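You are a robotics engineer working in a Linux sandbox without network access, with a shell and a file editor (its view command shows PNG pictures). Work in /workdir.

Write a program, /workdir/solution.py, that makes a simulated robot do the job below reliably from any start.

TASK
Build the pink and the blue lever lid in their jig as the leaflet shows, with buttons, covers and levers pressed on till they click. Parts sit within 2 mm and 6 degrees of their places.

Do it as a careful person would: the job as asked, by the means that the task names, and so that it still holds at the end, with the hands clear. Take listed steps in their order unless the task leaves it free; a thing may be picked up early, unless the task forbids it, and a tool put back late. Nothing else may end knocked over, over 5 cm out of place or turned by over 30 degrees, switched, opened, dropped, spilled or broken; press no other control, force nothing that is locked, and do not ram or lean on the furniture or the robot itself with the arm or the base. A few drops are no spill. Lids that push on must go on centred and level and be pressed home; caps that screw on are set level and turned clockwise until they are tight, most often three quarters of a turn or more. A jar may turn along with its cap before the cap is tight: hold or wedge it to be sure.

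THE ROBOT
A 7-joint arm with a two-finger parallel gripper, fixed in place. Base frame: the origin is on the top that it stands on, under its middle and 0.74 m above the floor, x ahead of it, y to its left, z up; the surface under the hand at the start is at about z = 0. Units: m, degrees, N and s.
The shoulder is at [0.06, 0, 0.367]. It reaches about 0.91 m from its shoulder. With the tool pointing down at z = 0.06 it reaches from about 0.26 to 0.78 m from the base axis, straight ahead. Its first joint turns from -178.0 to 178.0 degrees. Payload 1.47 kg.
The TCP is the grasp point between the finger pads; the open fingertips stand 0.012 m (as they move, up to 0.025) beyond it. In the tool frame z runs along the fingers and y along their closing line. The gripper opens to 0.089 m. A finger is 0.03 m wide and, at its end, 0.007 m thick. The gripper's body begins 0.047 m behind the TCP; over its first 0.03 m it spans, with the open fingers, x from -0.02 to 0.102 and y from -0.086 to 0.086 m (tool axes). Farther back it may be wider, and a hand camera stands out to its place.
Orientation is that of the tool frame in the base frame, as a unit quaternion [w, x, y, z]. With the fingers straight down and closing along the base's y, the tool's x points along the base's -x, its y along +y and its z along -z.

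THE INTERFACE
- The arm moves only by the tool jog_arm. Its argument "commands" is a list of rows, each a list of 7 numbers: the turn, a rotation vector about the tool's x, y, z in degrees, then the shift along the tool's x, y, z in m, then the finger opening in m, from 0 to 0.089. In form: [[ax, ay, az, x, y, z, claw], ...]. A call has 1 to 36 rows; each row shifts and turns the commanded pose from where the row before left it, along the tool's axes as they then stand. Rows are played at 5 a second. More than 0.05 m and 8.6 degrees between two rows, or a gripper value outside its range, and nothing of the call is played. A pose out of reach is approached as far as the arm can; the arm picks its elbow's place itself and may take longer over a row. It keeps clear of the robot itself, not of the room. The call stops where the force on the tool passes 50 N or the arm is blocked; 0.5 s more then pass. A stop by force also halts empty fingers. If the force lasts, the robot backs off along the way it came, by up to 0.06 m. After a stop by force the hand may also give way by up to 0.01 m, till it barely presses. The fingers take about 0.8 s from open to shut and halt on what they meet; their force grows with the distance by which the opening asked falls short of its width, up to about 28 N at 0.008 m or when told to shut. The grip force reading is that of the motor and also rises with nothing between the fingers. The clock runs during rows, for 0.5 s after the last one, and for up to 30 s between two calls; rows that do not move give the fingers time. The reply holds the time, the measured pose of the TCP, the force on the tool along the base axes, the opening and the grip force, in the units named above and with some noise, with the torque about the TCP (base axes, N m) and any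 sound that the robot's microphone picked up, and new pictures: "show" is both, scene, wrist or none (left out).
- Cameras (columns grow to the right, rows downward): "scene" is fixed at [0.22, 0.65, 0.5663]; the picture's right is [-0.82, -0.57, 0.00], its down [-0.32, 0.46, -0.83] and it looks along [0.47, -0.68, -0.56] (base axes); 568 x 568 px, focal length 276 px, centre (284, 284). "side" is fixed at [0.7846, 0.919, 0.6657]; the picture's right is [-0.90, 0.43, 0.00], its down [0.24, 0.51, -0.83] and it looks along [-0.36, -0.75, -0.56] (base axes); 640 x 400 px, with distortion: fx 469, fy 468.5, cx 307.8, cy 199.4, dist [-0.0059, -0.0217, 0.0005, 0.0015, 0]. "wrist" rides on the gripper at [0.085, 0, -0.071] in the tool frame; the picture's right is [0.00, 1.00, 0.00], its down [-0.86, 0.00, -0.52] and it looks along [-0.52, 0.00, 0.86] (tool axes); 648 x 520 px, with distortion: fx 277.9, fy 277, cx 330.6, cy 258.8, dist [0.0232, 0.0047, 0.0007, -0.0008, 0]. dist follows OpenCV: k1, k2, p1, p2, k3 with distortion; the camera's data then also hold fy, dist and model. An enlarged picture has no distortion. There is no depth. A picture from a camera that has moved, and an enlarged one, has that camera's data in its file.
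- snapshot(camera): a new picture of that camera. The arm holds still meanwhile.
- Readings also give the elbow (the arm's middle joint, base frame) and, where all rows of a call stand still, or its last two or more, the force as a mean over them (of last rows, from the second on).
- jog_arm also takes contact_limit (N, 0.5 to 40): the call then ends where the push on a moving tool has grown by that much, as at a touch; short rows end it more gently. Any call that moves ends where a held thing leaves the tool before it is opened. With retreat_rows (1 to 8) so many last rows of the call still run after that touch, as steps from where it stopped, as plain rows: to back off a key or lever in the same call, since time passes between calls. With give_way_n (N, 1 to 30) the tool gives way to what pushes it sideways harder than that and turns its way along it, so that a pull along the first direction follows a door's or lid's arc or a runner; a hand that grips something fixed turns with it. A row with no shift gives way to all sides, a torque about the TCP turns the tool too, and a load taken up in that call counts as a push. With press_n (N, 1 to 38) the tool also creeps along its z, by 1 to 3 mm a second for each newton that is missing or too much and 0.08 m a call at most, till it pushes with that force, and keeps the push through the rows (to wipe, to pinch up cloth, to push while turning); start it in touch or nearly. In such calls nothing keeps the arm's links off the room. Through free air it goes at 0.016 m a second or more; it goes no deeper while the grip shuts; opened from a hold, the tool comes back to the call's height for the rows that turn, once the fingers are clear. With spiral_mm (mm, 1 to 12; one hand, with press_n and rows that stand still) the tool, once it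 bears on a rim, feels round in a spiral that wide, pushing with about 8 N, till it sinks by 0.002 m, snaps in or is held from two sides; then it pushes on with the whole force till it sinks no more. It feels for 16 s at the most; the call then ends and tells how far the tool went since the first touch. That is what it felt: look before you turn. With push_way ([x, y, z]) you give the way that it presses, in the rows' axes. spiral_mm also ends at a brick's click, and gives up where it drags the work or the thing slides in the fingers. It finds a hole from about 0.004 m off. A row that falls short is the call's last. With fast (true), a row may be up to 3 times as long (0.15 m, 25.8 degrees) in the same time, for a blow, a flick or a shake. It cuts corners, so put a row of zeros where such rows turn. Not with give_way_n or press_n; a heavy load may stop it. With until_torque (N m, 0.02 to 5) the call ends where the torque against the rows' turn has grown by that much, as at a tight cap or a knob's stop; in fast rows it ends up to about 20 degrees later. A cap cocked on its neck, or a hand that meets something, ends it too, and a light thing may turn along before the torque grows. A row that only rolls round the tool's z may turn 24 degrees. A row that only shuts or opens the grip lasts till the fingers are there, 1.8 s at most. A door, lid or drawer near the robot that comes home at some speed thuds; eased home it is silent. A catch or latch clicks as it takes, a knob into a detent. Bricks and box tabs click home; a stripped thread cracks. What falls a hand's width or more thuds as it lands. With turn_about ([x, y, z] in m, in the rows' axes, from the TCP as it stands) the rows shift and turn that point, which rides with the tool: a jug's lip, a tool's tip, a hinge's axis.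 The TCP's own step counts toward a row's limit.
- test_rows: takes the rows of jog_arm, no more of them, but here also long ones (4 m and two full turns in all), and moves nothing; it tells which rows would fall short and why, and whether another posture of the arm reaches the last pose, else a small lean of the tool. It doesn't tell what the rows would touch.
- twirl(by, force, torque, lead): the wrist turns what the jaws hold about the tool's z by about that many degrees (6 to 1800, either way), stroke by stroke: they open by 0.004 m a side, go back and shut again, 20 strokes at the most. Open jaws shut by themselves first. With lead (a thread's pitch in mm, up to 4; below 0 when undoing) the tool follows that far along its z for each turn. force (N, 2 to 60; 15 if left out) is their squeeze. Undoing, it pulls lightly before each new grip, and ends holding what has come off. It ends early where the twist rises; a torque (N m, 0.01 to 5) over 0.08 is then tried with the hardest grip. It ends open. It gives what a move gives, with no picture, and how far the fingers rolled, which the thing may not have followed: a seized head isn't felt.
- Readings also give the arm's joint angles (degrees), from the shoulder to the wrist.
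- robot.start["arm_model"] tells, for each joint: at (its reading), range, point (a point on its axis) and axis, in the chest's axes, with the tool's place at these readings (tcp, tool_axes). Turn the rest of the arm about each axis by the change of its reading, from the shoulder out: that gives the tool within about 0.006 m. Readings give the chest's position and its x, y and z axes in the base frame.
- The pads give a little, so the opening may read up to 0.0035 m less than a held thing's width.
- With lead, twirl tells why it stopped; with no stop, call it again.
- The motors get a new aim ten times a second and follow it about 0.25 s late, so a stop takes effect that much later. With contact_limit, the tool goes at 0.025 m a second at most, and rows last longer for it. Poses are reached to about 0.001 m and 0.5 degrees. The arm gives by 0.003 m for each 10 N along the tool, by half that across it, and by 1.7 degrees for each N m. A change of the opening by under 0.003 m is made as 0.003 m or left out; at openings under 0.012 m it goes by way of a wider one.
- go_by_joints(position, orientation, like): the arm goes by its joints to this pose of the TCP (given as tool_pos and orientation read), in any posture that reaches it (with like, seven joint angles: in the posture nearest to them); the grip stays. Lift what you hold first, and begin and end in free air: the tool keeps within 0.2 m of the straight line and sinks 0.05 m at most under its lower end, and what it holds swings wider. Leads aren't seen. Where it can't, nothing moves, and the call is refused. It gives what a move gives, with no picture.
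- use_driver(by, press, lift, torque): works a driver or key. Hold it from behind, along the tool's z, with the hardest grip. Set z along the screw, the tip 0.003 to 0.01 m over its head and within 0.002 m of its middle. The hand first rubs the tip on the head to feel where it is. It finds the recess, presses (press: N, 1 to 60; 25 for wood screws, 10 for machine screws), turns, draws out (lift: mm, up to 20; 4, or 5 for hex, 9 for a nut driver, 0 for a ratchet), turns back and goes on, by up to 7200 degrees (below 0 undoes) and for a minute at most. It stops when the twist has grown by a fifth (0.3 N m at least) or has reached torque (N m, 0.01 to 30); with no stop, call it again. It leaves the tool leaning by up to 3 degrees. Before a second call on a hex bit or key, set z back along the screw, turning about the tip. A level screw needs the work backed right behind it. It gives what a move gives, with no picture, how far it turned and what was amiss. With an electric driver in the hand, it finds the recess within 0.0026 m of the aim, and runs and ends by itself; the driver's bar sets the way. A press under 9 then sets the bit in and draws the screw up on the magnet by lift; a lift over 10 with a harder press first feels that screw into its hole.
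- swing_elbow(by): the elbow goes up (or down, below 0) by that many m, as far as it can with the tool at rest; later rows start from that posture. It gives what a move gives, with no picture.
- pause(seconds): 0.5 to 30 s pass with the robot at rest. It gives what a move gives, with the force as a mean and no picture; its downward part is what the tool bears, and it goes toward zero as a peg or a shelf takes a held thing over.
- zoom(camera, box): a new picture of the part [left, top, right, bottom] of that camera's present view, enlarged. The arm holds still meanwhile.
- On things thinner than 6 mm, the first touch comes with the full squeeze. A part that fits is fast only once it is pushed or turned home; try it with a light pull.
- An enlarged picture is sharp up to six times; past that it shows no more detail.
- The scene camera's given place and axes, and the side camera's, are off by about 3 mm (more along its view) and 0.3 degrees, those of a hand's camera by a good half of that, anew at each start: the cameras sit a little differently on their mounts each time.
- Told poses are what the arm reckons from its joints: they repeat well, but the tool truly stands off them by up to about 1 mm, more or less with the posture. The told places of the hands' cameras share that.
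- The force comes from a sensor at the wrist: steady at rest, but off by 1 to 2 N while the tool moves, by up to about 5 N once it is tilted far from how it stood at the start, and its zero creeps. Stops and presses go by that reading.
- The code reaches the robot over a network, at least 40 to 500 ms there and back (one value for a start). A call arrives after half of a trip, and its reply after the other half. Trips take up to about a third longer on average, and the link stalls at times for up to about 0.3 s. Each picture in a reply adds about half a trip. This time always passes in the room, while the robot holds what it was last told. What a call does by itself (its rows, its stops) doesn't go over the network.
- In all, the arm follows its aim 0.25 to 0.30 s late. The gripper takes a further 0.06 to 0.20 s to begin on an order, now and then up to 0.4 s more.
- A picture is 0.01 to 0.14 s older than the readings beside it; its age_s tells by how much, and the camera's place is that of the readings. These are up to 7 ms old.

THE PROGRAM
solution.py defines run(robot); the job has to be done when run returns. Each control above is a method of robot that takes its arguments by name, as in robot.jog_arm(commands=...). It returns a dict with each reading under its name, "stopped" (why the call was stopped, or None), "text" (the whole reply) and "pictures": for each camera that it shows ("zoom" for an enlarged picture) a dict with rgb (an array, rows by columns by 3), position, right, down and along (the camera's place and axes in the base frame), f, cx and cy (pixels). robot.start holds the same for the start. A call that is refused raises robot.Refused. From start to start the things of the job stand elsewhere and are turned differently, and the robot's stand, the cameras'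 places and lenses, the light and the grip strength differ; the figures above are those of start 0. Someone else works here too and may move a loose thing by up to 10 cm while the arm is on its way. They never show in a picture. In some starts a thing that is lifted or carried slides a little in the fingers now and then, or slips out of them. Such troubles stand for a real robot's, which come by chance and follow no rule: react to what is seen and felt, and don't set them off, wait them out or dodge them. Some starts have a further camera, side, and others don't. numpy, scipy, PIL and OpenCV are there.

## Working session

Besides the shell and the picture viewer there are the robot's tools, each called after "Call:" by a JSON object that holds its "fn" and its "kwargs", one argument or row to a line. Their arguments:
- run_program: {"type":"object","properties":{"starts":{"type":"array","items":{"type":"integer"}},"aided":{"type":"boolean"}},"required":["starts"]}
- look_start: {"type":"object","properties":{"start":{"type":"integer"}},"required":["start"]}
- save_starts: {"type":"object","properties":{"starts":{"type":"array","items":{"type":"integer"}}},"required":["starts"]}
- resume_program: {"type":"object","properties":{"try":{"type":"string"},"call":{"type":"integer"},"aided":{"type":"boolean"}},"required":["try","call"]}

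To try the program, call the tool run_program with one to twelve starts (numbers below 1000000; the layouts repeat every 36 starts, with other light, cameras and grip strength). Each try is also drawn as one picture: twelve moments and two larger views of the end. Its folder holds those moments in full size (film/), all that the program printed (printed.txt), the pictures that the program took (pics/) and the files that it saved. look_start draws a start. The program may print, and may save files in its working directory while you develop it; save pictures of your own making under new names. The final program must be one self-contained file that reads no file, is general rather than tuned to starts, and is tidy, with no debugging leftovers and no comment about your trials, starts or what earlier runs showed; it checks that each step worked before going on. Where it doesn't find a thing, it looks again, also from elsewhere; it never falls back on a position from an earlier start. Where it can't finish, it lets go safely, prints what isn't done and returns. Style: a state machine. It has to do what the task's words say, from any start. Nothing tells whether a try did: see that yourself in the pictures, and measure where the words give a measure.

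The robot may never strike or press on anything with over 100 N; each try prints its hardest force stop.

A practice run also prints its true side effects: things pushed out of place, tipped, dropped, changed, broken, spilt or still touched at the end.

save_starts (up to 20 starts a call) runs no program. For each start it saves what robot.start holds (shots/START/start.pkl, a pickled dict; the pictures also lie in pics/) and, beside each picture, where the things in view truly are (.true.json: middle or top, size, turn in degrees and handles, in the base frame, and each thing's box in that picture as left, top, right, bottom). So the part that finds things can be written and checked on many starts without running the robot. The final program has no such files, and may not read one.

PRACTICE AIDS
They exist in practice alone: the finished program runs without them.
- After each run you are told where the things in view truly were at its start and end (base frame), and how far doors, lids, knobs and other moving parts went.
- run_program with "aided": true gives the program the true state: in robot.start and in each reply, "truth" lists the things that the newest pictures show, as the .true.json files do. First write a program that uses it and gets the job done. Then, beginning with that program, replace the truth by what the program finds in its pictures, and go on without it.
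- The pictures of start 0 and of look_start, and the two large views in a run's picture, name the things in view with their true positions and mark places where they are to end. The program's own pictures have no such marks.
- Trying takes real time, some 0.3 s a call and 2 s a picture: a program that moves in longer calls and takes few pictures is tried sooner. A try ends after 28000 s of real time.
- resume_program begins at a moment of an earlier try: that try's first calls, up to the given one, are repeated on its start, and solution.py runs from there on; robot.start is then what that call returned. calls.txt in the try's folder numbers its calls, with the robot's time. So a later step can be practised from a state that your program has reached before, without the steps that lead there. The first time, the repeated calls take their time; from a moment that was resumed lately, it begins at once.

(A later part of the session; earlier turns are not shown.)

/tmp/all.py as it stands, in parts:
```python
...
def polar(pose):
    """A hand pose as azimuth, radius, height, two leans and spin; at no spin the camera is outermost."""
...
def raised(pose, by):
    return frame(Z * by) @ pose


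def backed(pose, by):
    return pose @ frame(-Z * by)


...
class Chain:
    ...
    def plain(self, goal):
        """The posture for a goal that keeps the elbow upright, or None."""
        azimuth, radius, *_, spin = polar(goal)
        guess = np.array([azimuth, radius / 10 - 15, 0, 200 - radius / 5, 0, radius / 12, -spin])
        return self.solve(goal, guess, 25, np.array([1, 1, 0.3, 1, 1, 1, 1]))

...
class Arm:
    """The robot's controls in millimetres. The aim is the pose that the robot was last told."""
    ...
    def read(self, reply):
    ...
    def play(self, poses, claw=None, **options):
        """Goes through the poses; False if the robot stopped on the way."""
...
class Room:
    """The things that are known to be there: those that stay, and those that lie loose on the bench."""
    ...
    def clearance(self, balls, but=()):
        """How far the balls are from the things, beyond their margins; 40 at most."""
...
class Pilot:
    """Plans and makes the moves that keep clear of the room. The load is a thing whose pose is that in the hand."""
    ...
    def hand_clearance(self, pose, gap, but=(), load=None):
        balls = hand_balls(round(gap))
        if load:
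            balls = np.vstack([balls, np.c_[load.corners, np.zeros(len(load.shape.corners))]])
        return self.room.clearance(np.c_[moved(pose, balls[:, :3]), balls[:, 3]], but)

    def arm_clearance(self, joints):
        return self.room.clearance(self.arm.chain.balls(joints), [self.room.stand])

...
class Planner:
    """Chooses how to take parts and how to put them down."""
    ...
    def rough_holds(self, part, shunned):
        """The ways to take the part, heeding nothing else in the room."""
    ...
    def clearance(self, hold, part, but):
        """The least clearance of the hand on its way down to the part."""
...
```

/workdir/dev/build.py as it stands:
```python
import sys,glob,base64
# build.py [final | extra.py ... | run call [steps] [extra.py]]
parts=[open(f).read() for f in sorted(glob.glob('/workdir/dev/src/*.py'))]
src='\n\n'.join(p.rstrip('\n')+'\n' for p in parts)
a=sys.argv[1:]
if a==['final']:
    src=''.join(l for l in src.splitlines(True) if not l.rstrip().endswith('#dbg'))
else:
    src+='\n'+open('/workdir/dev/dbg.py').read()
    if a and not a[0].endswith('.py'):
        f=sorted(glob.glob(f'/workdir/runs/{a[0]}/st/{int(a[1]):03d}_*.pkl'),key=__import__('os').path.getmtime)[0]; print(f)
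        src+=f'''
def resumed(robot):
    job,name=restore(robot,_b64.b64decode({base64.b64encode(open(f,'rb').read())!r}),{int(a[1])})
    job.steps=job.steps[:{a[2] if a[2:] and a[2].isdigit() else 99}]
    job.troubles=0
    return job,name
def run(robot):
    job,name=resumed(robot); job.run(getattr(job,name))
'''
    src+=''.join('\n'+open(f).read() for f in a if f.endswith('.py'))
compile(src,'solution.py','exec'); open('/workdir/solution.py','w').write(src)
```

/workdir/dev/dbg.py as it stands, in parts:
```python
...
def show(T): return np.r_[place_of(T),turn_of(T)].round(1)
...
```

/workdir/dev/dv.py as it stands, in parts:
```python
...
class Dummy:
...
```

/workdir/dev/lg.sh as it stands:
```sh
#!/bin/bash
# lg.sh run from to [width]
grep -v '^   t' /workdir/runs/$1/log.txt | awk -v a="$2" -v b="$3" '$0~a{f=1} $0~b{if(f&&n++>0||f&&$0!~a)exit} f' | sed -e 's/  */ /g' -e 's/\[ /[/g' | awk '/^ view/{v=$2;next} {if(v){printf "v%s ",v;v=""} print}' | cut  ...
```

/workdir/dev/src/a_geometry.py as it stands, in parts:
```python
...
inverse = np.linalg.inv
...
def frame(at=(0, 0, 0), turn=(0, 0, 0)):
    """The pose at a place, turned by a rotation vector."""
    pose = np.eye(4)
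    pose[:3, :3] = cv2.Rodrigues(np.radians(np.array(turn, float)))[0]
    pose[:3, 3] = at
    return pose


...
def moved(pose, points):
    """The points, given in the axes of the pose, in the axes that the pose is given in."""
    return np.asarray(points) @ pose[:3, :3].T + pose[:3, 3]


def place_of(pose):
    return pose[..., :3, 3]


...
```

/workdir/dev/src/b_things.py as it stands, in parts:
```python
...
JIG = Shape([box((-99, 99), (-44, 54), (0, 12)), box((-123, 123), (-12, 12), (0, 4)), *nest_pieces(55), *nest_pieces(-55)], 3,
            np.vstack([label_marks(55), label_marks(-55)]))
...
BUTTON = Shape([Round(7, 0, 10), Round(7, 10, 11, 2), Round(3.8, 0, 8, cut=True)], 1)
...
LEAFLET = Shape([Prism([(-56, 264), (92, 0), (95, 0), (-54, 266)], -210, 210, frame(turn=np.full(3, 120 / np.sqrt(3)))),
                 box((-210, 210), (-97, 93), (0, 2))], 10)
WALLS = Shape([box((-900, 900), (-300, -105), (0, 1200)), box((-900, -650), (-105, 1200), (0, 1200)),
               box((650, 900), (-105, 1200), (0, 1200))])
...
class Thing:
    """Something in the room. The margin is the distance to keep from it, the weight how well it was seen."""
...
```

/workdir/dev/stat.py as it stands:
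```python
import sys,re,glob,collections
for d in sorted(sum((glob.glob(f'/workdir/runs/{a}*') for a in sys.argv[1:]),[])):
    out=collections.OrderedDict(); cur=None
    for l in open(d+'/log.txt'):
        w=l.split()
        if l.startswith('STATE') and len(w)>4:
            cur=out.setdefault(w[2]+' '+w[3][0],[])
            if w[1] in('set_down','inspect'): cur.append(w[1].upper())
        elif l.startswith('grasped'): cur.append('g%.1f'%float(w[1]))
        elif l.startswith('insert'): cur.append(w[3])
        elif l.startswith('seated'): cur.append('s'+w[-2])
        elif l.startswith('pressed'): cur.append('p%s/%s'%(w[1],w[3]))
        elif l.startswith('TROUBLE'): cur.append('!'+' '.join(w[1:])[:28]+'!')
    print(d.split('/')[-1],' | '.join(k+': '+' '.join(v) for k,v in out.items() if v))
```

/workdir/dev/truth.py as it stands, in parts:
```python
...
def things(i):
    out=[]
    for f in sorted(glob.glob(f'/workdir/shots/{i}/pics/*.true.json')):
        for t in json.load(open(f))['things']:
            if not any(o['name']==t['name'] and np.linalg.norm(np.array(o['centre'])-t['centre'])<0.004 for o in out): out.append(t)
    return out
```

```bash
cd /workdir/dev; python3 stat.py 018 | fold -w 250; ls /workdir/runs | tail -12; cat t10.py; cat truth.py
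```

```text
018_start0 valve p: g6.7 12.4 s0.69 | valve b: g6.7 !the arm stopped in row 2: th! g6.7 12.4 s0.66 | seal p: g13.6 15.6 s0.72 | seal b: g13.6 15.8 s0.67 | stopper p: g49.9 19.9 s0.63 | stopper b: g50.4 19.9 s0.64 | spring p: g12.5 39.0 s0.48 | spring
 b: g12.5 SET_DOWN g12.8 38.7 s0.58 | button p: g14.1 51.1 s0.74 p1/23.8 | button b: g13.6 56.7 56.5 56.1 57.4 55.8 57.4 57.0 !it does not go in! SET_DOWN g14.1 55.9 56.2 50.3 s0.81 p1/10.0 | cover p: g59.5 SET_DOWN g59.5 39.5 s0.66 p1/20.2 | cover b
: g59.5 38.4 s0.59 | lever p: g17.9 65.2 65.0 64.6 70.2 70.3 69.9 64.8 69.9 64.7 69.9 69.9 !it does not go in! SET_DOWN g17.9 61.6 s0.52 p1/18.6 | lever b: g17.9 71.4 65.5 65.1 70.2 70.0 69.9 65.3 61.9 s0.59 p1/30.7
018_start1 valve p: g6.8 12.4 s0.66 | valve b: g6.8 12.3 s0.67 | seal p: g12.3 55.1 54.8 48.6 48.9 48.6 48.3 48.0 !it does not go in! SET_DOWN g11.6 52.0 51.0 50.4 47.0 46.5 46.4 46.2 !it does not go in! SET_DOWN !it slipped out of the finger! g14.1 
16.4 s0.67 | seal b: g12.3 15.5 s0.71 | stopper p: g50.3 19.7 s0.61 | stopper b: g50.7 19.8 s0.63 | spring p: g12.7 38.9 s0.57 | spring b: g12.7 SET_DOWN g12.7 38.3 s0.51 | button p: g13.7 56.3 50.8 s0.70 p1/29.5 | button b: g13.7 51.0 s0.76 p1/12.4 
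| cover p: g59.7 42.7 39.3 s0.65 p1/17.4 | cover b: !it is no longer where it was! !it is no longer where it was! !it is no longer where it was! g59.7 SET_DOWN g60.0 !the arm the held thing left ! INSPECT !it is no longer where it was! INSPECT !it is
 no longer where it was! INSPECT !it is no longer where it was!
018_start2 valve p: g6.8 12.4 s0.67 | valve b: g6.8 12.6 s0.66 | seal p: g14.0 15.5 s0.68 | seal b: g13.6 15.4 s0.67 | stopper p: g50.0 19.6 s0.64 | stopper b: g50.8 19.7 s0.62 | spring p: g12.4 38.7 s0.50 | spring b: g12.4 39.2 s0.51 | button p: g13
.6 50.8 s0.74 p1/23.6 | button b: g14.0 56.0 55.9 55.9 57.3 50.7 s0.77 p1/25.8 | cover p: g59.6 39.6 s0.60 p1/13.2 | cover b: g59.6 39.6 s0.58 p1/0.0 | lever p: g18.0 62.2 s0.55 p1/24.9 | lever b: g18.0 !there is no free way for the! SET_DOWN g18.0 5
9.7 s0.56 p1/16.2
018_start3 valve p: g6.8 12.2 s0.64 | valve b: g6.8 12.4 s0.66 | seal p: g13.3 14.7 s0.62 | seal b: g11.9 SET_DOWN g11.9 16.0 s0.65 | stopper p: g50.4 19.7 s0.62 | stopper b: g50.8 19.6 s0.59 | spring p: g12.2 39.7 s0.47 | spring b: g13.0 38.9 s0.49 
| button p: g13.7 51.1 s0.72 p1/18.5 | button b: INSPECT !the hand cannot get at it! INSPECT !the hand cannot get at it! INSPECT !the hand cannot get at it! INSPECT !the hand cannot get at it! INSPECT !the hand cannot get at it! INSPECT !the hand can
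not get at it! INSPECT !the hand cannot get at it!
018_start4 valve p: g6.7 12.4 s0.65 | valve b: g6.7 17.5 12.3 s0.64 | seal p: g13.5 16.0 s0.58 | seal b: g12.4 56.4 18.3 s0.51 | stopper p: g50.8 19.6 s0.50 | stopper b: g50.0 19.6 s0.51 | spring p: g12.7 38.0 s0.46 | spring b: g12.4 38.8 s0.50 | but
ton p: g14.0 56.5 56.8 57.7 56.7 56.2 57.5 50.5 s0.63 p1/26.0 | button b: g14.0 50.7 s0.68 p1/28.4 | cover p: g59.7 39.3 s0.58 p1/13.9 | cover b: g59.7 39.5 s0.63 p1/21.1 | lever p: g18.1 61.8 s0.48 p1/12.9 | lever b: g66.4 SET_DOWN g18.1 62.0 s0.55 
p1/28.7
018_start5 valve p: !there is no free way for the! !there is no free way for the! !there is no free way for the! !there is no free way for the! !there is no free way for the! !there is no free way for the! !there is no free way for the!
016_start2
016_start3
016_start4
017_start0
017_start2
018_start0
018_start1
018_start2
018_start3
018_start4
018_start5
019_start0
from dv import *
from truth import things
LL=pickle.load(open('leaflets.pkl','rb')); J=pickle.load(open('jigs.pkl','rb'))
for i in map(int,sys.argv[1:]):
    arm=Arm(Dummy(i)); room=Room(); pilot=Pilot(arm,room); pl=Planner(pilot)
    L=LL[i]; L=getattr(L,'pose',L)
    jig=J.get(i,L@frame((0,310,0)))
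    room.fixed+=[Thing('leaflet',LEAFLET,L,5),Thing('walls',WALLS,L,10),Thing('jig',JIG,jig,.8)]
    for t in things(i):
        n=t['name'].split()[-1]
        if n in KINDS:
            room.loose.append(Thing(n,KINDS[n].shape,lying(KINDS[n].shape,KINDS[n].lies[0],t['yaw'],np.array(t['centre'])*1000)))
    nest=jig@frame((55,0,0),Z*-90); t0=time.time(); out=[]
    for p in list(room.loose):
        seat=nest@frame({'valve':(0,0,12),'seal':(0,0,16.3),'stopper':(0,0,20),'spring':(0,0,39),'button':(0,0,50),'cover':(0,0,38.5),'lever':(-20,0,61.5)}[p.name])
        t=time.time(); h,d=pl.plan(p,seat,[])
        if h is None: out.append(f'{p.name} {p.middle.round()} NONE blocker {getattr(pl.blocker(p),"name",None)}')
        elif not d or h.cost>5: out.append(f'{p.name} {p.middle[:2].round()} {"direct" if d else "ASIDE"} lean{askew(h.held):.0f} sp{h.opening-h.grip.width:.0f} c{h.cost:.1f} {time.time()-t:.1f}s')
    print(i,'%.1fs'%(time.time()-t0),*out,sep=' | ')
import json,glob,numpy as np
def things(i):
    out=[]
    for f in sorted(glob.glob(f'/workdir/shots/{i}/pics/*.true.json')):
        for t in json.load(open(f))['things']:
            if not any(o['name']==t['name'] and np.linalg.norm(np.array(o['centre'])-t['centre'])<0.004 for o in out): out.append(t)
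    return out
```

View /workdir/start0/pics/000_scene.png

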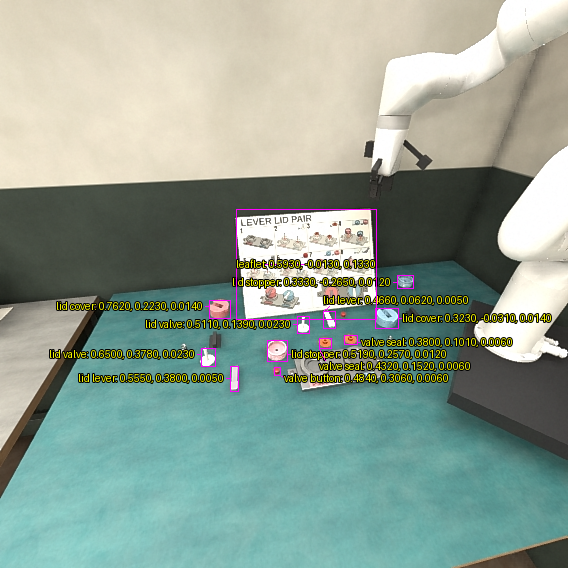

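```bash
cd /workdir/runs/018_start0; awk '/STATE insert button blue/{f=1} f' log.txt | head -75 | sed -e 's/  */ /g' -e 's/J \[[^]]*\]//' | cut -c1-170; cat calls.txt | head -5; wc -l calls.txt
```

```text
STATE insert button blue 480 s
 t440.4 [ 32. 321.6 99.5 0. -0.1 32.7]  F [-0.3 0.5 -0.5] g13.6 
 view 47
held [-0.4 -0.3 0.2] [ 0. 0. -0.] 0.56; [-0.8 -0.2 0.6] [ 0. -0.1 0. ] 0.56;
base stopper [-0. 0.2 0. ] [ 0. 0. -0.] 0.61
 t441.8 [ 32. 322.5 89.2 0. -0.1 32.6]  F [-0.3 0.4 -0.4] g13.6 
 t443.3 [ 32. 323. 84.2 0. -0.1 32.6]  F [-0.7 0.4 1.1] g13.6 stopped in row 5: the force on the tool changed by as much as was asked; the commanded pose now lies on the 
insert 0 height 56.7 off [0.2 1. 6.7]
 t444.2 [ 32. 322.1 91.2 0. -0.1 32.7]  F [-0.3 0.6 -0.5] g13.6 
 t445.3 [ 32. 322.2 91.1 0. -0.1 32.6]  F [-0.4 0.6 -0.6] g13.6 
 view 48
held [-0.2 0.2 0.2] [-0. -0.1 0. ] 0.51; [-0.4 0.2 0.5] [-0. -0.2 0. ] 0.52;
base stopper [0.2 0.2 0. ] [ 0. 0. -0.] 0.71
 t446.6 [ 32. 322.1 88.8 0. -0.1 32.7]  F [-0.4 0.4 -0.5] g13.6 
 t447.5 [ 32.2 322.1 88.9 0. -0.1 32.5]  F [-0.5 0.3 -0.4] g13.6 
 t448.4 [ 32.2 323.2 89.8 0. -0.1 32.5]  F [-0.4 0.6 -0.4] g13.6 
 t449.2 [ 32. 322.1 89.5 0. -0.1 32.7]  F [-0.3 0.5 -0.5] g13.6 
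 t450.1 [ 32. 322.4 89.6 0. -0.1 32.7]  F [-0.3 0.5 -0.5] g13.6 
 t451.6 [ 32.2 323. 84.2 0. -0.1 32.5]  F [-0.8 0. 0.9] g13.6 stopped in row 4: the force on the tool changed by as much as was asked; the commanded pose now lies on the 
insert 1 height 56.5 off [-0.1 0.7 6.5]
 t452.5 [ 32.1 322.2 91.2 0. -0.1 32.6]  F [-0.5 0.4 -0.7] g13.6 
 t453.8 [ 32.1 322.5 91.2 0. -0.1 32.6]  F [-0.4 0.4 -0.7] g13.6 
 view 49
held [-0.2 -0. 0.2] [ 0. -0.1 0. ] 0.52; [-0.3 -0.1 0.4] [-0. -0.1 0. ] 0.52;
base stopper [ 0. -0.1 0. ] [ 0. 0. -0.] 0.70
 t455.4 [ 31.9 322.7 89.8 0. -0.1 32.8]  F [-0.5 0.5 -0.7] g13.6 
 t457.0 [ 31.9 323.2 84. 0. -0.1 32.7]  F [-0.9 0.2 0.8] g13.6 stopped in row 5: the force on the tool changed by as much as was asked; the commanded pose now lies on the
insert 2 height 56.1 off [1. 0.4 6.1]
 t457.9 [ 31.9 322.8 91.5 0. -0.1 32.8]  F [-0.3 0.6 -0.7] g13.6 
 t459.0 [ 31.9 323. 91.4 0. -0.1 32.8]  F [-0.3 0.6 -0.7] g13.6 
 view 50
held [-0. -0.1 0.1] [ 0. -0. 0.] 0.53; [-0.1 -0.1 0.1] [ 0. -0. -0.] 0.54;
base stopper [ 0.3 -0.2 0. ] [ 0. 0. -0.] 0.69
 t460.3 [ 32.3 323.1 90. 0. -0.1 32.4]  F [-0.6 0.4 -0.5] g13.6 
 t461.8 [ 32.3 324.3 85.3 0. -0.1 32.4]  F [-0.4 0.2 0.6] g13.6 stopped in row 4: the force on the tool changed by as much as was asked; the commanded pose now lies on th
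insert 3 height 57.4 off [-1. 1.8 7.4]
 t462.6 [ 32.2 323.4 91.8 0. -0.1 32.4]  F [-0.4 0.3 -0.5] g13.6 
 t463.8 [ 32.2 323.4 91.8 0. -0.1 32.4]  F [-0.4 0.4 -0.7] g13.6 
 view 51
held [-0. -0. 0.] [-0. -0. 0.] 0.54; [-0. -0. 0.1] [ 0. -0.1 0. ] 0.55;
base stopper [0.1 0.1 0. ] [ 0. 0. -0.] 0.69
 t465.1 [ 31.9 322. 89.5 0. -0.1 32.8]  F [-0.2 0.4 -0.8] g13.6 
 t466.8 [ 31.9 322.7 83.8 0. -0.1 32.7]  F [-0.8 0.1 0.8] g13.6 stopped in row 5: the force on the tool changed by as much as was asked; the commanded pose now lies on th
insert 4 height 55.8 off [ 0.6 -0.3 5.8]
 t467.7 [ 31.9 322.3 92.2 0. -0.1 32.8]  F [-0.5 0.3 -0.6] g13.6 
 t468.8 [ 31.9 322. 92.1 0. -0.1 32.8]  F [-0.4 0.4 -0.7] g13.6 
 view 52
held [ 0.1 0.2 -0.1] [ 0. 0. -0.] 0.50; [-0.1 0.2 0.1] [ 0. -0. -0.] 0.51;
base stopper [-0.1 0.2 0. ] [ 0. 0. -0.] 0.70
 t470.2 [ 32.1 324.1 89.9 0. -0.1 32.5]  F [-0.3 0.3 -0.6] g13.6 
 t471.7 [ 32.1 324.3 85.3 0. -0.1 32.6]  F [-0.5 0.4 0.5] g13.6 stopped in row 4: the force on the tool changed by as much as was asked; the commanded pose now lies on th
insert 5 height 57.4 off [0.3 1.4 7.4]
 t472.6 [ 32.1 323.8 91.4 0. -0.1 32.5]  F [-0.3 0.4 -0.6] g13.6 
 t473.7 [ 32.1 324. 91.4 0. -0.1 32.6]  F [-0.3 0.4 -0.6] g13.6 
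 view 53
held [-0.1 -0.1 0.1] [ 0. -0. 0.] 0.52; [-0.1 -0.1 0.2] [ 0. -0. -0.] 0.54;
base stopper [-0.1 0.1 0. ] [ 0. 0. -0.] 0.69
 t475.0 [ 32.3 321.5 89.3 0. -0.5 32.4]  F [-0.4 0.6 -0.7] g13.6 
 t475.9 [ 32.3 322.4 89.5 0.1 -0.6 32.4]  F [-0.2 0.6 -0.5] g13.6 
 t477.4 [ 32.2 322.9 85. 0. -0.6 32.5]  F [-0.5 0.2 0.4] g13.6 stopped in row 4: the force on the tool changed by as much as was asked; the commanded pose now lies on the
insert 6 height 57.0 off [-0.5 0.5 7. ]
 t478.3 [ 32.3 322.2 91.8 0. -0.6 32.4]  F [-0.1 0.6 -0.5] g13.6 
TROUBLE it does not go in
STATE recover button blue 529 s
 t479.5 [ 32.3 322. 91.6 0.1 -0.6 32.4]  F [-0.3 0.5 -0.8] g13.6 
STATE set_down button blue 530 s
 t481.6 [ 55.3 315.8 92.7 0.1 -0.2 89.8]  F [-0.2 0.5 -0.7] g13.6 
 t482.5 [ 55.4 315.7 68.3 0.1 -0.1 89.6]  F [-0.2 0.6 -0.5] g13.6 
 t485.3 [ 55.4 316.3 27.2 0.1 -0.2 89.6]  F [-0.5 0.6 -0.1] g13.6 stopped in row 8: the force on the tool changed by as much as was asked; the commanded pose now lies on 
 t486.5 [ 55.4 316.3 27.2 0.1 -0.2 89.6]  F [-0.3 0.6 -0.4] g25.9 
 t487.6 [ 55.4 315.6 86.6 0.1 -0.2 89.6]  F [-0.3 0.3 -0.5] g25.9 
 t488.8 [ 55.3 316. 86.5 0.1 -0.2 89.6]  F [-0.4 0.5 -0.6] g25.9 
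 view 54
 seen button red [239.9 260.2 0. 0. 0. 0. ] (190, 0.88, 1.0, 0.85) w4.0; doubts
STATE choose button blue 539 s
1 4.3 s jog_arm
2 5.9 s go_by_joints
3 7.5 s go_by_joints
4 8.6 s jog_arm
5 9.8 s pause
658 calls.txt
```

```bash
cd /workdir/runs/018_start0; awk '/STATE insert lever pink/{f=1} f' log.txt | grep -v '^   t' | head -64 | sed -e 's/  */ /g' -e 's/J \[[^]]*\]//' | cut -c1-150; grep -n ' 443.3 \| 446.6 \| 450.1 ' calls.txt; grep -n 'STATE' log.txt | tail -32 | cut -c1-80 | paste - - - -
```

```text
STATE insert lever pink 751 s
 view 70
held [-0.7 -0.1 0.5] [ 0. -0.2 -0.3] 0.57; [-1.9 -0.2 1.9] [-0. -0.9 -0.4] 0.62;
base cover [ 0.4 -0.6 0. ] [0. 0. 0.] 0.48
insert 0 height 65.2 off [0.1 0.3 4. ]
 view 71
held [-0.1 -0.2 0.2] [ 0.1 -0. -0.2] 0.59; [-0.5 -0.2 0.6] [ 0.1 -0.2 -0.2] 0.60;
base cover [-0.1 -0.1 0. ] [ 0. 0. -0.] 0.57
insert 1 height 65.0 off [-0.1 0.3 3.8]
 view 72
held [-0.1 -0. 0.1] [ 0.1 -0.1 -0. ] 0.57; [-0.2 -0. 0.2] [ 0.1 -0.2 -0. ] 0.57;
base cover [ 0. -0.1 0. ] [0. 0. 0.] 0.54
insert 2 height 64.6 off [0.5 0.9 3.4]
 view 73
held [0. 0. 0.] [-0.1 -0.6 0.3] 0.58; [-0.3 0.1 0.4] [-0.1 -0.8 0.3] 0.58;
base cover [-0.2 0.3 0. ] [0. 0. 1.7] 0.44
insert 3 height 70.2 off [ 0.8 -0.7 9. ]
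 view 74
held [ 0.1 0. -0.1] [-0. -0.1 -0.1] 0.58; [-0.1 0. 0.2] [-0. -0.2 -0.1] 0.56;
base cover [-0.2 -0. 0. ] [ 0. 0. -0.2] 0.63
insert 4 height 70.3 off [0.6 2.3 9.1]
 view 75
held [-0. -0. 0.1] [-0. -1. 0.2] 0.59; [ 0.1 -0.1 -0.1] [-0. -0.9 0.2] 0.58;
base cover [ 0.2 -0.4 0. ] [0. 0. 0.5] 0.53
insert 5 height 69.9 off [-0.3 -1.9 8.7]
 view 76
held [-0.2 0.3 0.4] [-0. -0.7 0.3] 0.57; [-0.9 0.3 1.1] [-0. -1.1 0.3] 0.58;
base cover [-0.7 -0.2 0. ] [0. 0. 1.1] 0.56
insert 6 height 64.8 off [-1.4 0.2 3.6]
 view 77
held [ 0.1 0. -0. ] [-0.3 -0. -0. ] 0.56; [-0.2 -0. 0.4] [-0.3 -0.2 -0. ] 0.57;
base cover [ 0.2 -0.4 0. ] [ 0. 0. -0.3] 0.82
insert 7 height 69.9 off [-0.7 1.1 8.7]
 view 78
held [-0.3 -0. 0.2] [-0. -0.5 0. ] 0.53; [-0.8 -0. 0.8] [-0. -0.7 0. ] 0.54;
base cover [0.2 0.5 0. ] [ 0. 0. -0.6] 0.67
insert 8 height 64.7 off [-1.6 -0.6 3.5]
 view 79
held [ 0. -0.2 0. ] [-0.1 -0.4 -0.2] 0.60; [ 0.2 -0.2 -0.2] [-0.1 -0.2 -0.2] 0.59;
base cover [-0.4 0.1 0. ] [ 0. 0. -0.5] 0.64
insert 9 height 69.9 off [-1.8 1.3 8.7]
 view 80
held [ 0.1 -0. -0.1] [-0.1 -0.6 0. ] 0.61; [ 0.5 -0.1 -0.5] [-0.1 -0.4 -0. ] 0.60;
base cover [-0.3 -0.5 0. ] [0. 0. 0.6] 0.70
insert 10 height 69.9 off [-1. -1.4 8.7]
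TROUBLE it does not go in
STATE recover lever pink 861 s
STATE set_down lever pink 862 s
 view 81
 seen lever pale [304. 364.6 1.9 -2. -4.5 -33.9] (897, 0.92, 1.0, 0.81) w4.0; doubts
 view 82
 stereo [303.3 365.2 3.9 0. -4.1 -34.1] 0.62; [303.2 365.2 4. -0.2 -3.9 -34.1] 0.62; [303.1 365.3 4.1 -0.5 -3.7 -34.1] 0.62;
STATE choose lever pink 877 s
plan lever [303.3 365.2 3.9 0. -4.1 -34.1] [ 59.9 439.8 29.4 -0. -0. 86. ] open 31.8 cost 0.9 True
STATE approach lever pink 877 s
 view 83
 seen lever pale [304.5 364.2 1.6 -2.2 -4.9 -33.8] (848, 0.95, 1.0, 0.73) w4.0; doubts
 view 84
 stereo [304. 364.7 2.5 -0.7 -4.9 -33.9] 0.68; [304. 364.7 2.5 -0.7 -4.9 -33.9] 0.68; [303.9 364.8 2.6 -0.8 -4.8 -33.9] 0.68;
plan lever [304. 364.7 2.5 -0.7 -4.9 -33.9] [ 59.8 439.7 27.6 -0. -0. 86.3] open 31.8 cost 1.0 True
STATE grasp lever pink 885 s
grasped 17.9 [ 0.2 0.2 0.6 -0.1 -0.1 0.3]
STATE carry lever pink 889 s
STATE insert lever pink 893 s
271:271 443.3 s jog_arm
275:275 446.6 s jog_arm
279:279 450.1 s jog_arm
655:STATE next_step cover pink 697 s	656:STATE choose cover blue 697 s	658:STATE approach cover blue 697 s	666:STATE grasp cover blue 706 s
671:STATE carry cover blue 713 s	675:STATE insert cover blue 721 s	683:STATE release cover blue 730 s	689:STATE next_step cover blue 734 s
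690:STATE choose lever pink 734 s	692:STATE approach lever pink 734 s	705:STATE grasp lever pink 743 s	710:STATE carry lever pink 748 s
713:STATE insert lever pink 751 s	835:STATE recover lever pink 861 s	837:STATE set_down lever pink 862 s	852:STATE choose lever pink 877 s
854:STATE approach lever pink 877 s	865:STATE grasp lever pink 885 s	871:STATE carry lever pink 889 s	875:STATE insert lever pink 893 s
887:STATE release lever pink 905 s	893:STATE press lever pink 909 s	908:STATE next_step lever pink 941 s	909:STATE choose lever blue 941 s
911:STATE approach lever blue 941 s	924:STATE grasp lever blue 950 s	930:STATE carry lever blue 955 s	933:STATE insert lever blue 958 s
1010:STATE release lever blue 1018 s	1016:STATE press lever blue 1022 s	1032:STATE next_step lever blue 1052 s	1033:STATE finish 1052 s
```

```bash
cd /workdir/dev; cat > x2.py <<'EOF'
def run(robot):
    arm=Arm.__new__(Arm); arm.robot=robot; arm.clicks=0; arm.read(robot.start); arm.aim=arm.pose; arm.claw=0
    z0=arm.pose[2,3]
    def p(tag): print(tag,(place_of(arm.pose)-place_of(p0)).round(1),arm.force.round(1),'g%.1f'%arm.gap,arm.clicks,(arm.stopped or '')[:30])
    p0=arm.pose.copy()
    for k in range(8):
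        arm.play([raised(arm.aim,-0.8)]); p(k)
        if arm.force[2]>18: break
EOF
python3 build.py x2.py
```

```text
(no output)
```

Call:
{"fn": "resume_program", "kwargs": {
  "try": "018_start0",
  "call": 271
}}

```text
start 0: the program ran to its end; ended at 449 s after 8 calls; force stops 0; side effects: lev button blue is still touched; picture: runs/020_start0/film.png
truly, at the start (base frame, m): lid valve middle [0.65, 0.378, 0.023], turned -139.0 degrees; valve seal middle [0.38, 0.101, 0.006], turned 64.0 degrees; lid stopper middle [0.519, 0.257, 0.012], turned 29.0 degrees; valve spring middle [0.729, 0.387, 0.008], turned 50.0 degrees; lid valve middle [0.511, 0.139, 0.023], turned -179.0 degrees; valve seal middle [0.432, 0.152, 0.006], turned -2.0 degrees; lid stopper middle [0.333, -0.265, 0.012], turned -71.0 degrees; valve spring middle [0.289, 0.047, 0.008], turned -4.0 degrees; valve button middle [0.484, 0.306, 0.006], turned 60.0 degrees; lid cover middle [0.762, 0.223, 0.014], turned -172.0 degrees; lid lever middle [0.555, 0.38, 0.005], turned -49.0 degrees; valve button middle [0.439, 0.02, 0.006], turned -149.0 degrees; lid cover middle [0.323, -0.031, 0.014], turned 142.0 degrees; lid lever middle [0.466, 0.062, 0.005], turned -44.0 degrees; leaflet middle [0.593, -0.013, 0.133], turned -135.0 degrees
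truly, at the end (base frame, m): lid valve middle [0.56, 0.326, 0.011], turned -18.0 degrees; valve seal middle [0.332, 0.17, 0.018], turned 80.0 degrees; lid stopper middle [0.411, 0.248, 0.032], turned 34.0 degrees; valve spring middle [0.336, 0.169, 0.041], turned -100.0 degrees; lid valve middle [0.41, 0.247, 0.035], turned -161.0 degrees; valve seal middle [0.41, 0.247, 0.022], turned 14.0 degrees; lid stopper middle [0.332, 0.17, 0.032], turned 4.0 degrees; valve spring middle [0.393, 0.086, 0.008], turned 140.0 degrees; valve button middle [0.41, 0.247, 0.056], turned 56.0 degrees; lid cover middle [0.762, 0.223, 0.014], turned -172.0 degrees; lid lever middle [0.555, 0.38, 0.005], turned -49.0 degrees; valve button middle [0.335, 0.172, 0.055], turned -124.0 degrees; lid cover middle [0.323, -0.031, 0.014], turned 142.0 degrees; lid lever middle [0.466, 0.062, 0.005], turned -44.0 degrees; leaflet middle [0.593, -0.013, 0.133], turned -135.0 degrees
0 [0.1 0.  0. ] [-1.  -0.1  2.6] g13.6 0 
1 [0.1 0.1 0. ] [-1.1  0.1  2.5] g13.6 0 
2 [0.1 0.1 0. ] [-0.9  0.2  4.7] g13.6 0 
3 [0.2 0.1 0. ] [-1.6 -0.3  7.6] g13.6 0 
4 [0.4 0.2 0. ] [-2.3 -0.8 10.5] g13.6 0 
5 [0.6 0.3 0.1] [-3.1 -1.3 13.3] g13.6 0 
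6 [0.8 0.4 0.1] [-2.7 -1.1 13. ] g13.6 0 
7 [ 1.   0.9 -0.1] [-3.  -3.  16.8] g13.6 0
```

```bash
cd /workdir/runs/018_start4; awk '/STATE insert button pink/{f=1} f' log.txt | head -9 | sed -e 's/  */ /g' -e 's/J \[[^]]*\]//' | cut -c1-130; T=$(awk '/STATE insert button pink/{f=1} f&&/stopped in/{print substr($1,2); exit}' log.txt); grep " $T s" calls.txt; cd ../018_start2;  T=$(awk '/STATE insert button blue/{f=1} f&&/stopped in/{print substr($1,2); exit}' log.txt); grep " $T s" calls.txt
```

```text
STATE insert button pink 413 s
 t385.0 [-35.3 373.6 98.8 -0.3 -0.1 -14.9]  F [0.3 0.4 0.2] g14.0 
 view 45
held [-0.3 -0.4 0.4] [-0. 0. -0.] 0.52; [-0.7 -0.4 0.8] [-0. -0.2 0. ] 0.53;
base stopper [0.2 0.1 0. ] [ 0. 0. -0.] 0.57
 t387.3 [-35.2 374.9 89. -0.3 -0.1 -15. ]  F [0.7 0.2 0.4] g14.0 
 t388.4 [-35.2 374.8 88.9 -0.3 -0.1 -15. ]  F [0.6 0.2 0.3] g14.0 
 t390.0 [-35.2 375.1 83.7 -0.5 0. -14.9]  F [-0.1 0.7 2.1] g14.0 stopped in row 4: the force on the tool changed by as much as was
insert 0 height 56.5 off [0.5 0.4 6.5]
244 390.0 s jog_arm
242 347.9 s jog_arm
```

Call:
{"fn": "resume_program", "kwargs": {
  "try": "018_start4",
  "call": 244
}}

```text
start 4: the program ran to its end; ended at 398 s after 8 calls; force stops 0; side effects: lev button blue is still touched; picture: runs/021_start4/film.png
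truly, at the start (base frame, m): lid valve middle [0.367, -0.339, 0.023], turned -120.0 degrees; valve seal middle [0.444, -0.061, 0.006], turned 158.0 degrees; lid stopper middle [0.474, -0.331, 0.012], turned -103.0 degrees; valve spring middle [0.478, -0.259, 0.008], turned -40.0 degrees; lid valve middle [0.104, -0.164, 0.023], turned 121.0 degrees; valve seal middle [0.267, -0.304, 0.006], turned -123.0 degrees; lid stopper middle [0.193, -0.324, 0.012], turned -170.0 degrees; valve spring middle [0.124, -0.225, 0.008], turned 92.0 degrees; valve button middle [0.751, -0.306, 0.006], turned -37.0 degrees; lid cover middle [0.59, -0.201, 0.014], turned -44.0 degrees; lid lever middle [0.265, -0.368, 0.005], turned 75.0 degrees; valve button middle [0.08, -0.288, 0.006], turned -13.0 degrees; lid cover middle [0.097, -0.352, 0.014], turned -175.0 degrees; lid lever middle [0.019, -0.393, 0.006], turned -110.0 degrees; leaflet middle [0.31, -0.529, 0.133], turned 180.0 degrees
truly, at the end (base frame, m): lid valve middle [0.366, -0.216, 0.035], turned -100.0 degrees; valve seal middle [0.255, -0.216, 0.022], turned 114.0 degrees; lid stopper middle [0.366, -0.215, 0.032], turned -103.0 degrees; valve spring middle [0.366, -0.216, 0.041], turned -46.0 degrees; lid valve middle [0.255, -0.216, 0.035], turned 157.0 degrees; valve seal middle [0.366, -0.216, 0.021], turned -102.0 degrees; lid stopper middle [0.255, -0.216, 0.032], turned -149.0 degrees; valve spring middle [0.255, -0.217, 0.041], turned 119.0 degrees; valve button middle [0.751, -0.306, 0.006], turned -37.0 degrees; lid cover middle [0.59, -0.201, 0.014], turned -44.0 degrees; lid lever middle [0.265, -0.368, 0.005], turned 75.0 degrees; valve button middle [0.366, -0.216, 0.057], turned 37.0 degrees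; lid cover middle [0.097, -0.352, 0.014], turned -175.0 degrees; lid lever middle [0.019, -0.393, 0.006], turned -110.0 degrees; leaflet middle [0.31, -0.529, 0.133], turned 180.0 degrees
0 [-0.8  0.2 -0.2] [0.5 0.8 2.8] g14.0 0 
1 [-0.8  0.3 -1.3] [-0.1  0.2  0.3] g14.0 0 
2 [-0.4  0.1 -2.6] [0.2 0.6 0.2] g14.0 0 
3 [-0.6  0.1 -3.9] [0.1 0.2 0.3] g14.0 0 
4 [-0.6  0.1 -3.7] [0.1 0.3 0.2] g14.0 0 
5 [-0.6  0.  -5.1] [-0.1  0.6  0.4] g14.0 0 
6 [-0.5  0.1 -5.4] [-0.4  0.9  2.3] g14.0 0 
7 [-0.4  0.1 -5.5] [-0.5  0.9  3.2] g14.0 0
```

```bash
cd /workdir/dev; grep -E '^(leaflet|jig)' ../runs/018_start3/log.txt; ./lg.sh 018_start3 'STATE choose button blue' 'XXXX' 200 | head -12; cat > t18.py <<'EOF'
from dv import *
from truth import things
import re
def nums(l): return np.array([float(x) for x in re.findall(r'-?\d+\.?\d*',l)])
def world(run,i):
    L=J=None
    for l in open(f'/workdir/runs/{run}/log.txt'):
        if l.startswith('leaflet'): v=nums(l); L=frame(v[:3],v[3:6])
        if l.startswith('jig'): v=nums(l); J=frame(v[:3],v[3:6])
    arm=Arm(Dummy(i)); room=Room(); pilot=Pilot(arm,room); pl=Planner(pilot)
    room.fixed+=[Thing('leaflet',LEAFLET,L,2),Thing('walls',WALLS,L,10),Thing('jig',JIG,J,.8)]
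    return arm,room,pilot,pl,L,J
if __name__=='__main__':
    arm,room,pilot,pl,L,J=world('018_start3',3)
    print([(t['name'],t['centre'],t['yaw']) for t in things(3) if 'leaf' in t['name'] or 'button' in t['name']])
    p=Thing('button',BUTTON,frame((845,64,0)))
    print('in leaflet',moved(inverse(L),p.middle))
    for h in sorted(pl.rough_holds(p,[]),key=lambda h:h.cost):
        if h.opening==21:
            c=pl.clearance(h,p,())
            if c>-8: print(polar(h.pose).round(),'%.1f'%c,[ (None if (j:=arm.chain.plain(q)) is None else (j.round(),round(pilot.arm_clearance(j)))) for q in (h.pose,backed(h.pose,60))])
EOF
python3 t18.py | head -40
```

```text
leaflet [ 675.6 -139.3    0.     0.     0.    44.2] 0.6644344923899752
jig [406.8  31.9   0.    0.    0.   45. ] 0.530942684426915 0.4617235 [-0.3  2.6 -0.6 -0.1  0.   0. ]
STATE choose button blue 413 s
STATE inspect button blue 414 s
v44  seen lever pale [833.7 40.2 8.4 -88.2 20.7 -20.7] (371, 0.93, 0.47, 0.65) w0.4; button red [845.3 64. 0. 0. 0. 0. ] (186, 0.94, 0.77, 0.75) w1.9; doubts [857. 43.] [896. 38.] [799. 64.] [873. 27.
STATE choose button blue 422 s
TROUBLE the hand cannot get at it
STATE recover button blue 423 s
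STATE choose button blue 426 s
v45  seen rest black [719.2 142.8 0. 0. 0. -45.2] (1337, 0.84, 1.0, 0.47) w1.4; lever pale [733.9 212.7 1.2 -0.2 -5.1 -2.7] (823, 0.77, 1.0, 0.58) w1.3; button red [844.8 64.1 0. 0. 0. 0. ] (222, 0.92
STATE inspect button blue 430 s
v46  seen lever pale [834. 39.1 8.7 -88. 21.4 -20.9] (494, 0.99, 0.52, 0.65) w0.6; button red [844.7 63.6 0. 0. 0. 0. ] (213, 0.86, 0.98, 0.72) w3.7; doubts [860. 43.] [799. 63.]
STATE choose button blue 437 s
TROUBLE the hand cannot get at it
[('valve button', [0.845, 0.064, 0.006], 88.0), ('valve button', [0.341, -0.414, 0.006], -177.0), ('leaflet', [0.679, -0.141, 0.133], -136.0)]
in leaflet [263.18  27.65   5.5 ]
[  5. 787.  32. -20. -20. 135.] -7.1 [None, (array([  12.,   71.,   -4.,   53.,  -28.,   42., -110.]), 40)]
[  5. 787.  32. -16. -23. 145.] -7.0 [(array([   9.,   83.,   -3.,   41.,  -24.,   37., -124.]), 39), (array([  11.,   66.,   -4.,   62.,  -27.,   33., -119.]), 40)]
[  5. 787.  32. -12. -25. 155.] -5.3 [(array([   8.,   79.,   -3.,   49.,  -20.,   29., -136.]), 35), (array([  10.,   64.,   -4.,   68.,  -23.,   25., -132.]), 40)]
[  5. 787.  32.  -7. -27. 165.] -7.0 [(array([   7.,   77.,   -2.,   53.,  -14.,   23., -152.]), 29), (array([   8.,   62.,   -3.,   72.,  -16.,   19., -149.]), 40)]
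[  5. 787.  32.  -2. -28. 175.] -6.7 [None, None]
[  5. 787.  32.  20. -20.  45.] -7.2 [None, (array([ -3.,  71.,   4.,  52.,  28.,  43., -71.]), -8)]
[  5. 787.  32.  16. -23.  35.] -7.2 [(array([  0.,  83.,   3.,  40.,  24.,  37., -57.]), -19), (array([ -2.,  67.,   4.,  62.,  27.,  33., -61.]), 8)]
[  5. 787.  32.  12. -25.  25.] -7.2 [(array([  1.,  79.,   3.,  48.,  20.,  29., -45.]), -8), (array([ -0.,  64.,   4.,  68.,  24.,  25., -49.]), 24)]
[  5. 787.  32.   7. -27.  15.] -6.7 [(array([  3.,  77.,   3.,  53.,  14.,  24., -29.]), 3), (array([  1.,  62.,   3.,  72.,  17.,  20., -32.]), 39)]
[  5. 787.  32.   3. -28.   5.] -6.6 [(array([  4.,  77.,   1.,  55.,   5.,  21., -11.]), 13), (array([  3.,  62.,   1.,  74.,   7.,  16., -12.]), 40)]
[  5. 787.  32.  -2. -28.  -5.] -6.7 [(array([ 5., 77., -1., 55., -5., 20.,  9.]), 22), (array([ 6., 62., -1., 74., -6., 16., 10.]), 40)]
[  5. 787.  32.  -7. -27. -15.] -7.0 [(array([  7.,  77.,  -2.,  53., -14.,  23.,  28.]), 29), (array([  8.,  62.,  -3.,  72., -16.,  19.,  31.]), 40)]
[  5. 787.  32. -12. -25. -25.] -5.3 [(array([  8.,  79.,  -3.,  49., -20.,  29.,  44.]), 35), (array([ 10.,  64.,  -4.,  68., -23.,  25.,  48.]), 40)]
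[  5. 787.  32. -16. -23. -35.] -7.0 [(array([  9.,  82.,  -3.,  41., -24.,  37.,  56.]), 39), (array([ 11.,  66.,  -4.,  62., -27.,  32.,  61.]), 40)]
[  5. 787.  32. -20. -20. -45.] -7.1 [None, (array([ 12.,  71.,  -4.,  53., -28.,  42.,  70.]), 40)]
[  5. 787.  34. -20. -20. 135.] -6.1 [None, (array([  12.,   70.,   -4.,   53.,  -28.,   42., -110.]), 40)]
[  5. 787.  34. -16. -23. 145.] -6.7 [(array([   9.,   82.,   -3.,   41.,  -24.,   37., -124.]), 40), (array([  11.,   66.,   -4.,   62.,  -27.,   33., -119.]), 40)]
[  5. 787.  34. -12. -25. 155.] -6.3 [(array([   8.,   79.,   -3.,   49.,  -20.,   29., -136.]), 36), (array([  10.,   64.,   -4.,   68.,  -23.,   25., -132.]), 40)]
[  5. 787.  34.  -7. -27. 165.] -7.1 [(array([   7.,   77.,   -2.,   53.,  -14.,   23., -152.]), 30), (array([   8.,   62.,   -3.,   72.,  -16.,   19., -149.]), 40)]
[  5. 787.  34.  -2. -28. 175.] -7.0 [None, None]
[  5. 787.  34.  20. -20.  45.] -6.9 [None, (array([ -3.,  71.,   4.,  52.,  28.,  43., -71.]), -7)]
[  5. 787.  34.  16. -23.  35.] -7.1 [(array([  0.,  82.,   3.,  41.,  24.,  37., -57.]), -18), (array([ -2.,  66.,   4.,  62.,  27.,  33., -61.]), 9)]
[  5. 787.  34.  12. -25.  25.] -7.1 [(array([  1.,  79.,   3.,  49.,  20.,  29., -45.]), -7), (array([ -0.,  64.,   4.,  68.,  24.,  26., -49.]), 25)]
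[  5. 787.  34.   7. -27.  15.] -7.2 [(array([  3.,  77.,   3.,  53.,  14.,  24., -29.]), 4), (array([  1.,  62.,   3.,  72.,  17.,  20., -32.]), 40)]
[   5.  787.   32.   20.  -20. -135.] -6.9 [None, (array([ -3.,  71.,   4.,  52.,  28.,  43., 109.]), -8)]
[  5. 787.  34.   3. -28.   5.] -7.1 [(array([  4.,  76.,   1.,  55.,   5.,  21., -11.]), 14), (array([  3.,  61.,   1.,  74.,   7.,  16., -12.]), 40)]
[  5. 787.  34.  -2. -28.  -5.] -7.0 [(array([ 5., 76., -1., 55., -5., 20.,  9.]), 23), (array([ 6., 61., -1., 74., -6., 16., 10.]), 40)]
[  5. 787.  34.  -7. -27. -15.] -7.1 [(array([  7.,  77.,  -2.,  53., -14.,  23.,  28.]), 30), (array([  8.,  62.,  -3.,  72., -16.,  19.,  31.]), 40)]
[   5.  787.   32.   16.  -23. -145.] -7.2 [(array([  0.,  83.,   3.,  40.,  24.,  37., 123.]), -19), (array([ -2.,  67.,   4.,  62.,  27.,  33., 119.]), 8)]
[  5. 787.  34. -12. -25. -25.] -6.3 [(array([  8.,  79.,  -3.,  49., -20.,  29.,  44.]), 36), (array([ 10.,  64.,  -4.,  68., -23.,  25.,  48.]), 40)]
[  5. 787.  34. -16. -23. -35.] -6.7 [(array([  9.,  82.,  -3.,  41., -24.,  37.,  56.]), 40), (array([ 11.,  66.,  -4.,  62., -27.,  33.,  61.]), 40)]
[  5. 787.  34. -20. -20. -45.] -6.1 [None, (array([ 12.,  70.,  -4.,  53., -28.,  42.,  70.]), 40)]
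[   5.  787.   32.   12.  -25. -155.] -7.3 [(array([  1.,  79.,   3.,  48.,  20.,  29., 135.]), -8), (array([ -0.,  64.,   4.,  68.,  24.,  25., 131.]), 24)]
[   5.  787.   32.    7.  -27. -165.] -6.9 [(array([  3.,  77.,   3.,  53.,  14.,  24., 151.]), 3), (array([  1.,  62.,   3.,  72.,  17.,  20., 148.]), 39)]
[  4. 784.  31.  29. -28.  46.] -7.2 [(array([ -4.,  82.,   7.,  44.,  44.,  37., -87.]), -43), (array([ -8.,  67.,   7.,  64.,  49.,  35., -94.]), -24)]
[   5.  787.   32.    3.  -28. -175.] -7.3 [None, (array([  4.,  62.,   1.,  74.,   6.,  16., 168.]), 40)]
[  4. 783.  31.  23. -33.  36.] -7.1 [(array([ -3.,  77.,   9.,  55.,  47.,  25., -82.]), -27), (array([ -6.,  63.,   9.,  72.,  53.,  23., -90.]), -2)]
[  5. 783.  31.  17. -36.  25.] -7.2 [(array([ -2.,  75.,  11.,  60.,  44.,  14., -73.]), -11), (array([ -6.,  61.,  13.,  78.,  54.,  12., -84.]), 20)]
```

```bash
cd /workdir/dev; cat > t19.py <<'EOF'
from t18 import *
arm,room,pilot,pl,L,J=world('018_start3',3)
p=Thing('button',BUTTON,frame((845,64,0)))
hs=[h for h in sorted(pl.rough_holds(p,[]),key=lambda h:h.cost) if h.opening==21]
for h in hs[:40:4]:
    print(polar(h.pose).round(),pl.clearance(h,p,()),[(t.name,round(pilot.hand_clearance(h.pose,21,[o for o in room.fixed if o is not t]),1)) for t in room.fixed])
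print(show(L), moved(inverse(L),[845,64,0]))
EOF
python3 t19.py
```

```text
[  5. 787.  32. -20. -20. 135.] -7.06318281185014 [('table', np.float64(2.5)), ('stand', 40), ('pole', 40), ('leaflet', np.float64(-7.1)), ('walls', 40), ('jig', 40)]
[  5. 787.  32.  -2. -28. 175.] -6.66732403669873 [('table', np.float64(2.5)), ('stand', 40), ('pole', 40), ('leaflet', np.float64(-6.7)), ('walls', 40), ('jig', 40)]
[  5. 787.  32.   7. -27.  15.] -6.735888053812019 [('table', np.float64(2.5)), ('stand', 40), ('pole', 40), ('leaflet', np.float64(-6.7)), ('walls', 40), ('jig', 40)]
[  5. 787.  32. -12. -25. -25.] -5.29997352273476 [('table', np.float64(2.5)), ('stand', 40), ('pole', 40), ('leaflet', np.float64(-5.3)), ('walls', 40), ('jig', 40)]
[  5. 787.  34. -16. -23. 145.] -6.65048400876924 [('table', np.float64(4.5)), ('stand', 40), ('pole', 40), ('leaflet', np.float64(-6.7)), ('walls', 40), ('jig', 40)]
[  5. 787.  34.  20. -20.  45.] -6.859272249504855 [('table', np.float64(4.5)), ('stand', 40), ('pole', 40), ('leaflet', np.float64(-6.9)), ('walls', 40), ('jig', 40)]
[   5.  787.   32.   20.  -20. -135.] -6.865256401360085 [('table', np.float64(2.5)), ('stand', 40), ('pole', 40), ('leaflet', np.float64(-6.9)), ('walls', 40), ('jig', 40)]
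[   5.  787.   32.   16.  -23. -145.] -7.173875970125508 [('table', np.float64(2.5)), ('stand', 40), ('pole', 40), ('leaflet', np.float64(-7.2)), ('walls', 40), ('jig', 40)]
[   5.  787.   32.   12.  -25. -155.] -7.314168848118669 [('table', np.float64(2.5)), ('stand', 40), ('pole', 40), ('leaflet', np.float64(-7.3)), ('walls', 40), ('jig', 40)]
[  4. 783.  31.  23. -33.  36.] -7.065842807240074 [('table', np.float64(2.5)), ('stand', 40), ('pole', 40), ('leaflet', np.float64(-7.0)), ('walls', 40), ('jig', 40)]
[ 675.6 -139.3    0.     0.     0.    44.2] [263.18  27.65   0.  ]
```

```bash
cd /workdir/dev; python3 - <<'EOF'
import cv2,numpy as np
a=cv2.imread('/workdir/runs/018_start3/v044.png'); b=cv2.imread('/workdir/runs/018_start3/v045.png')
cv2.imwrite('/tmp/a.png',np.hstack([a,b]))
EOF
```

```text
(no output)
```

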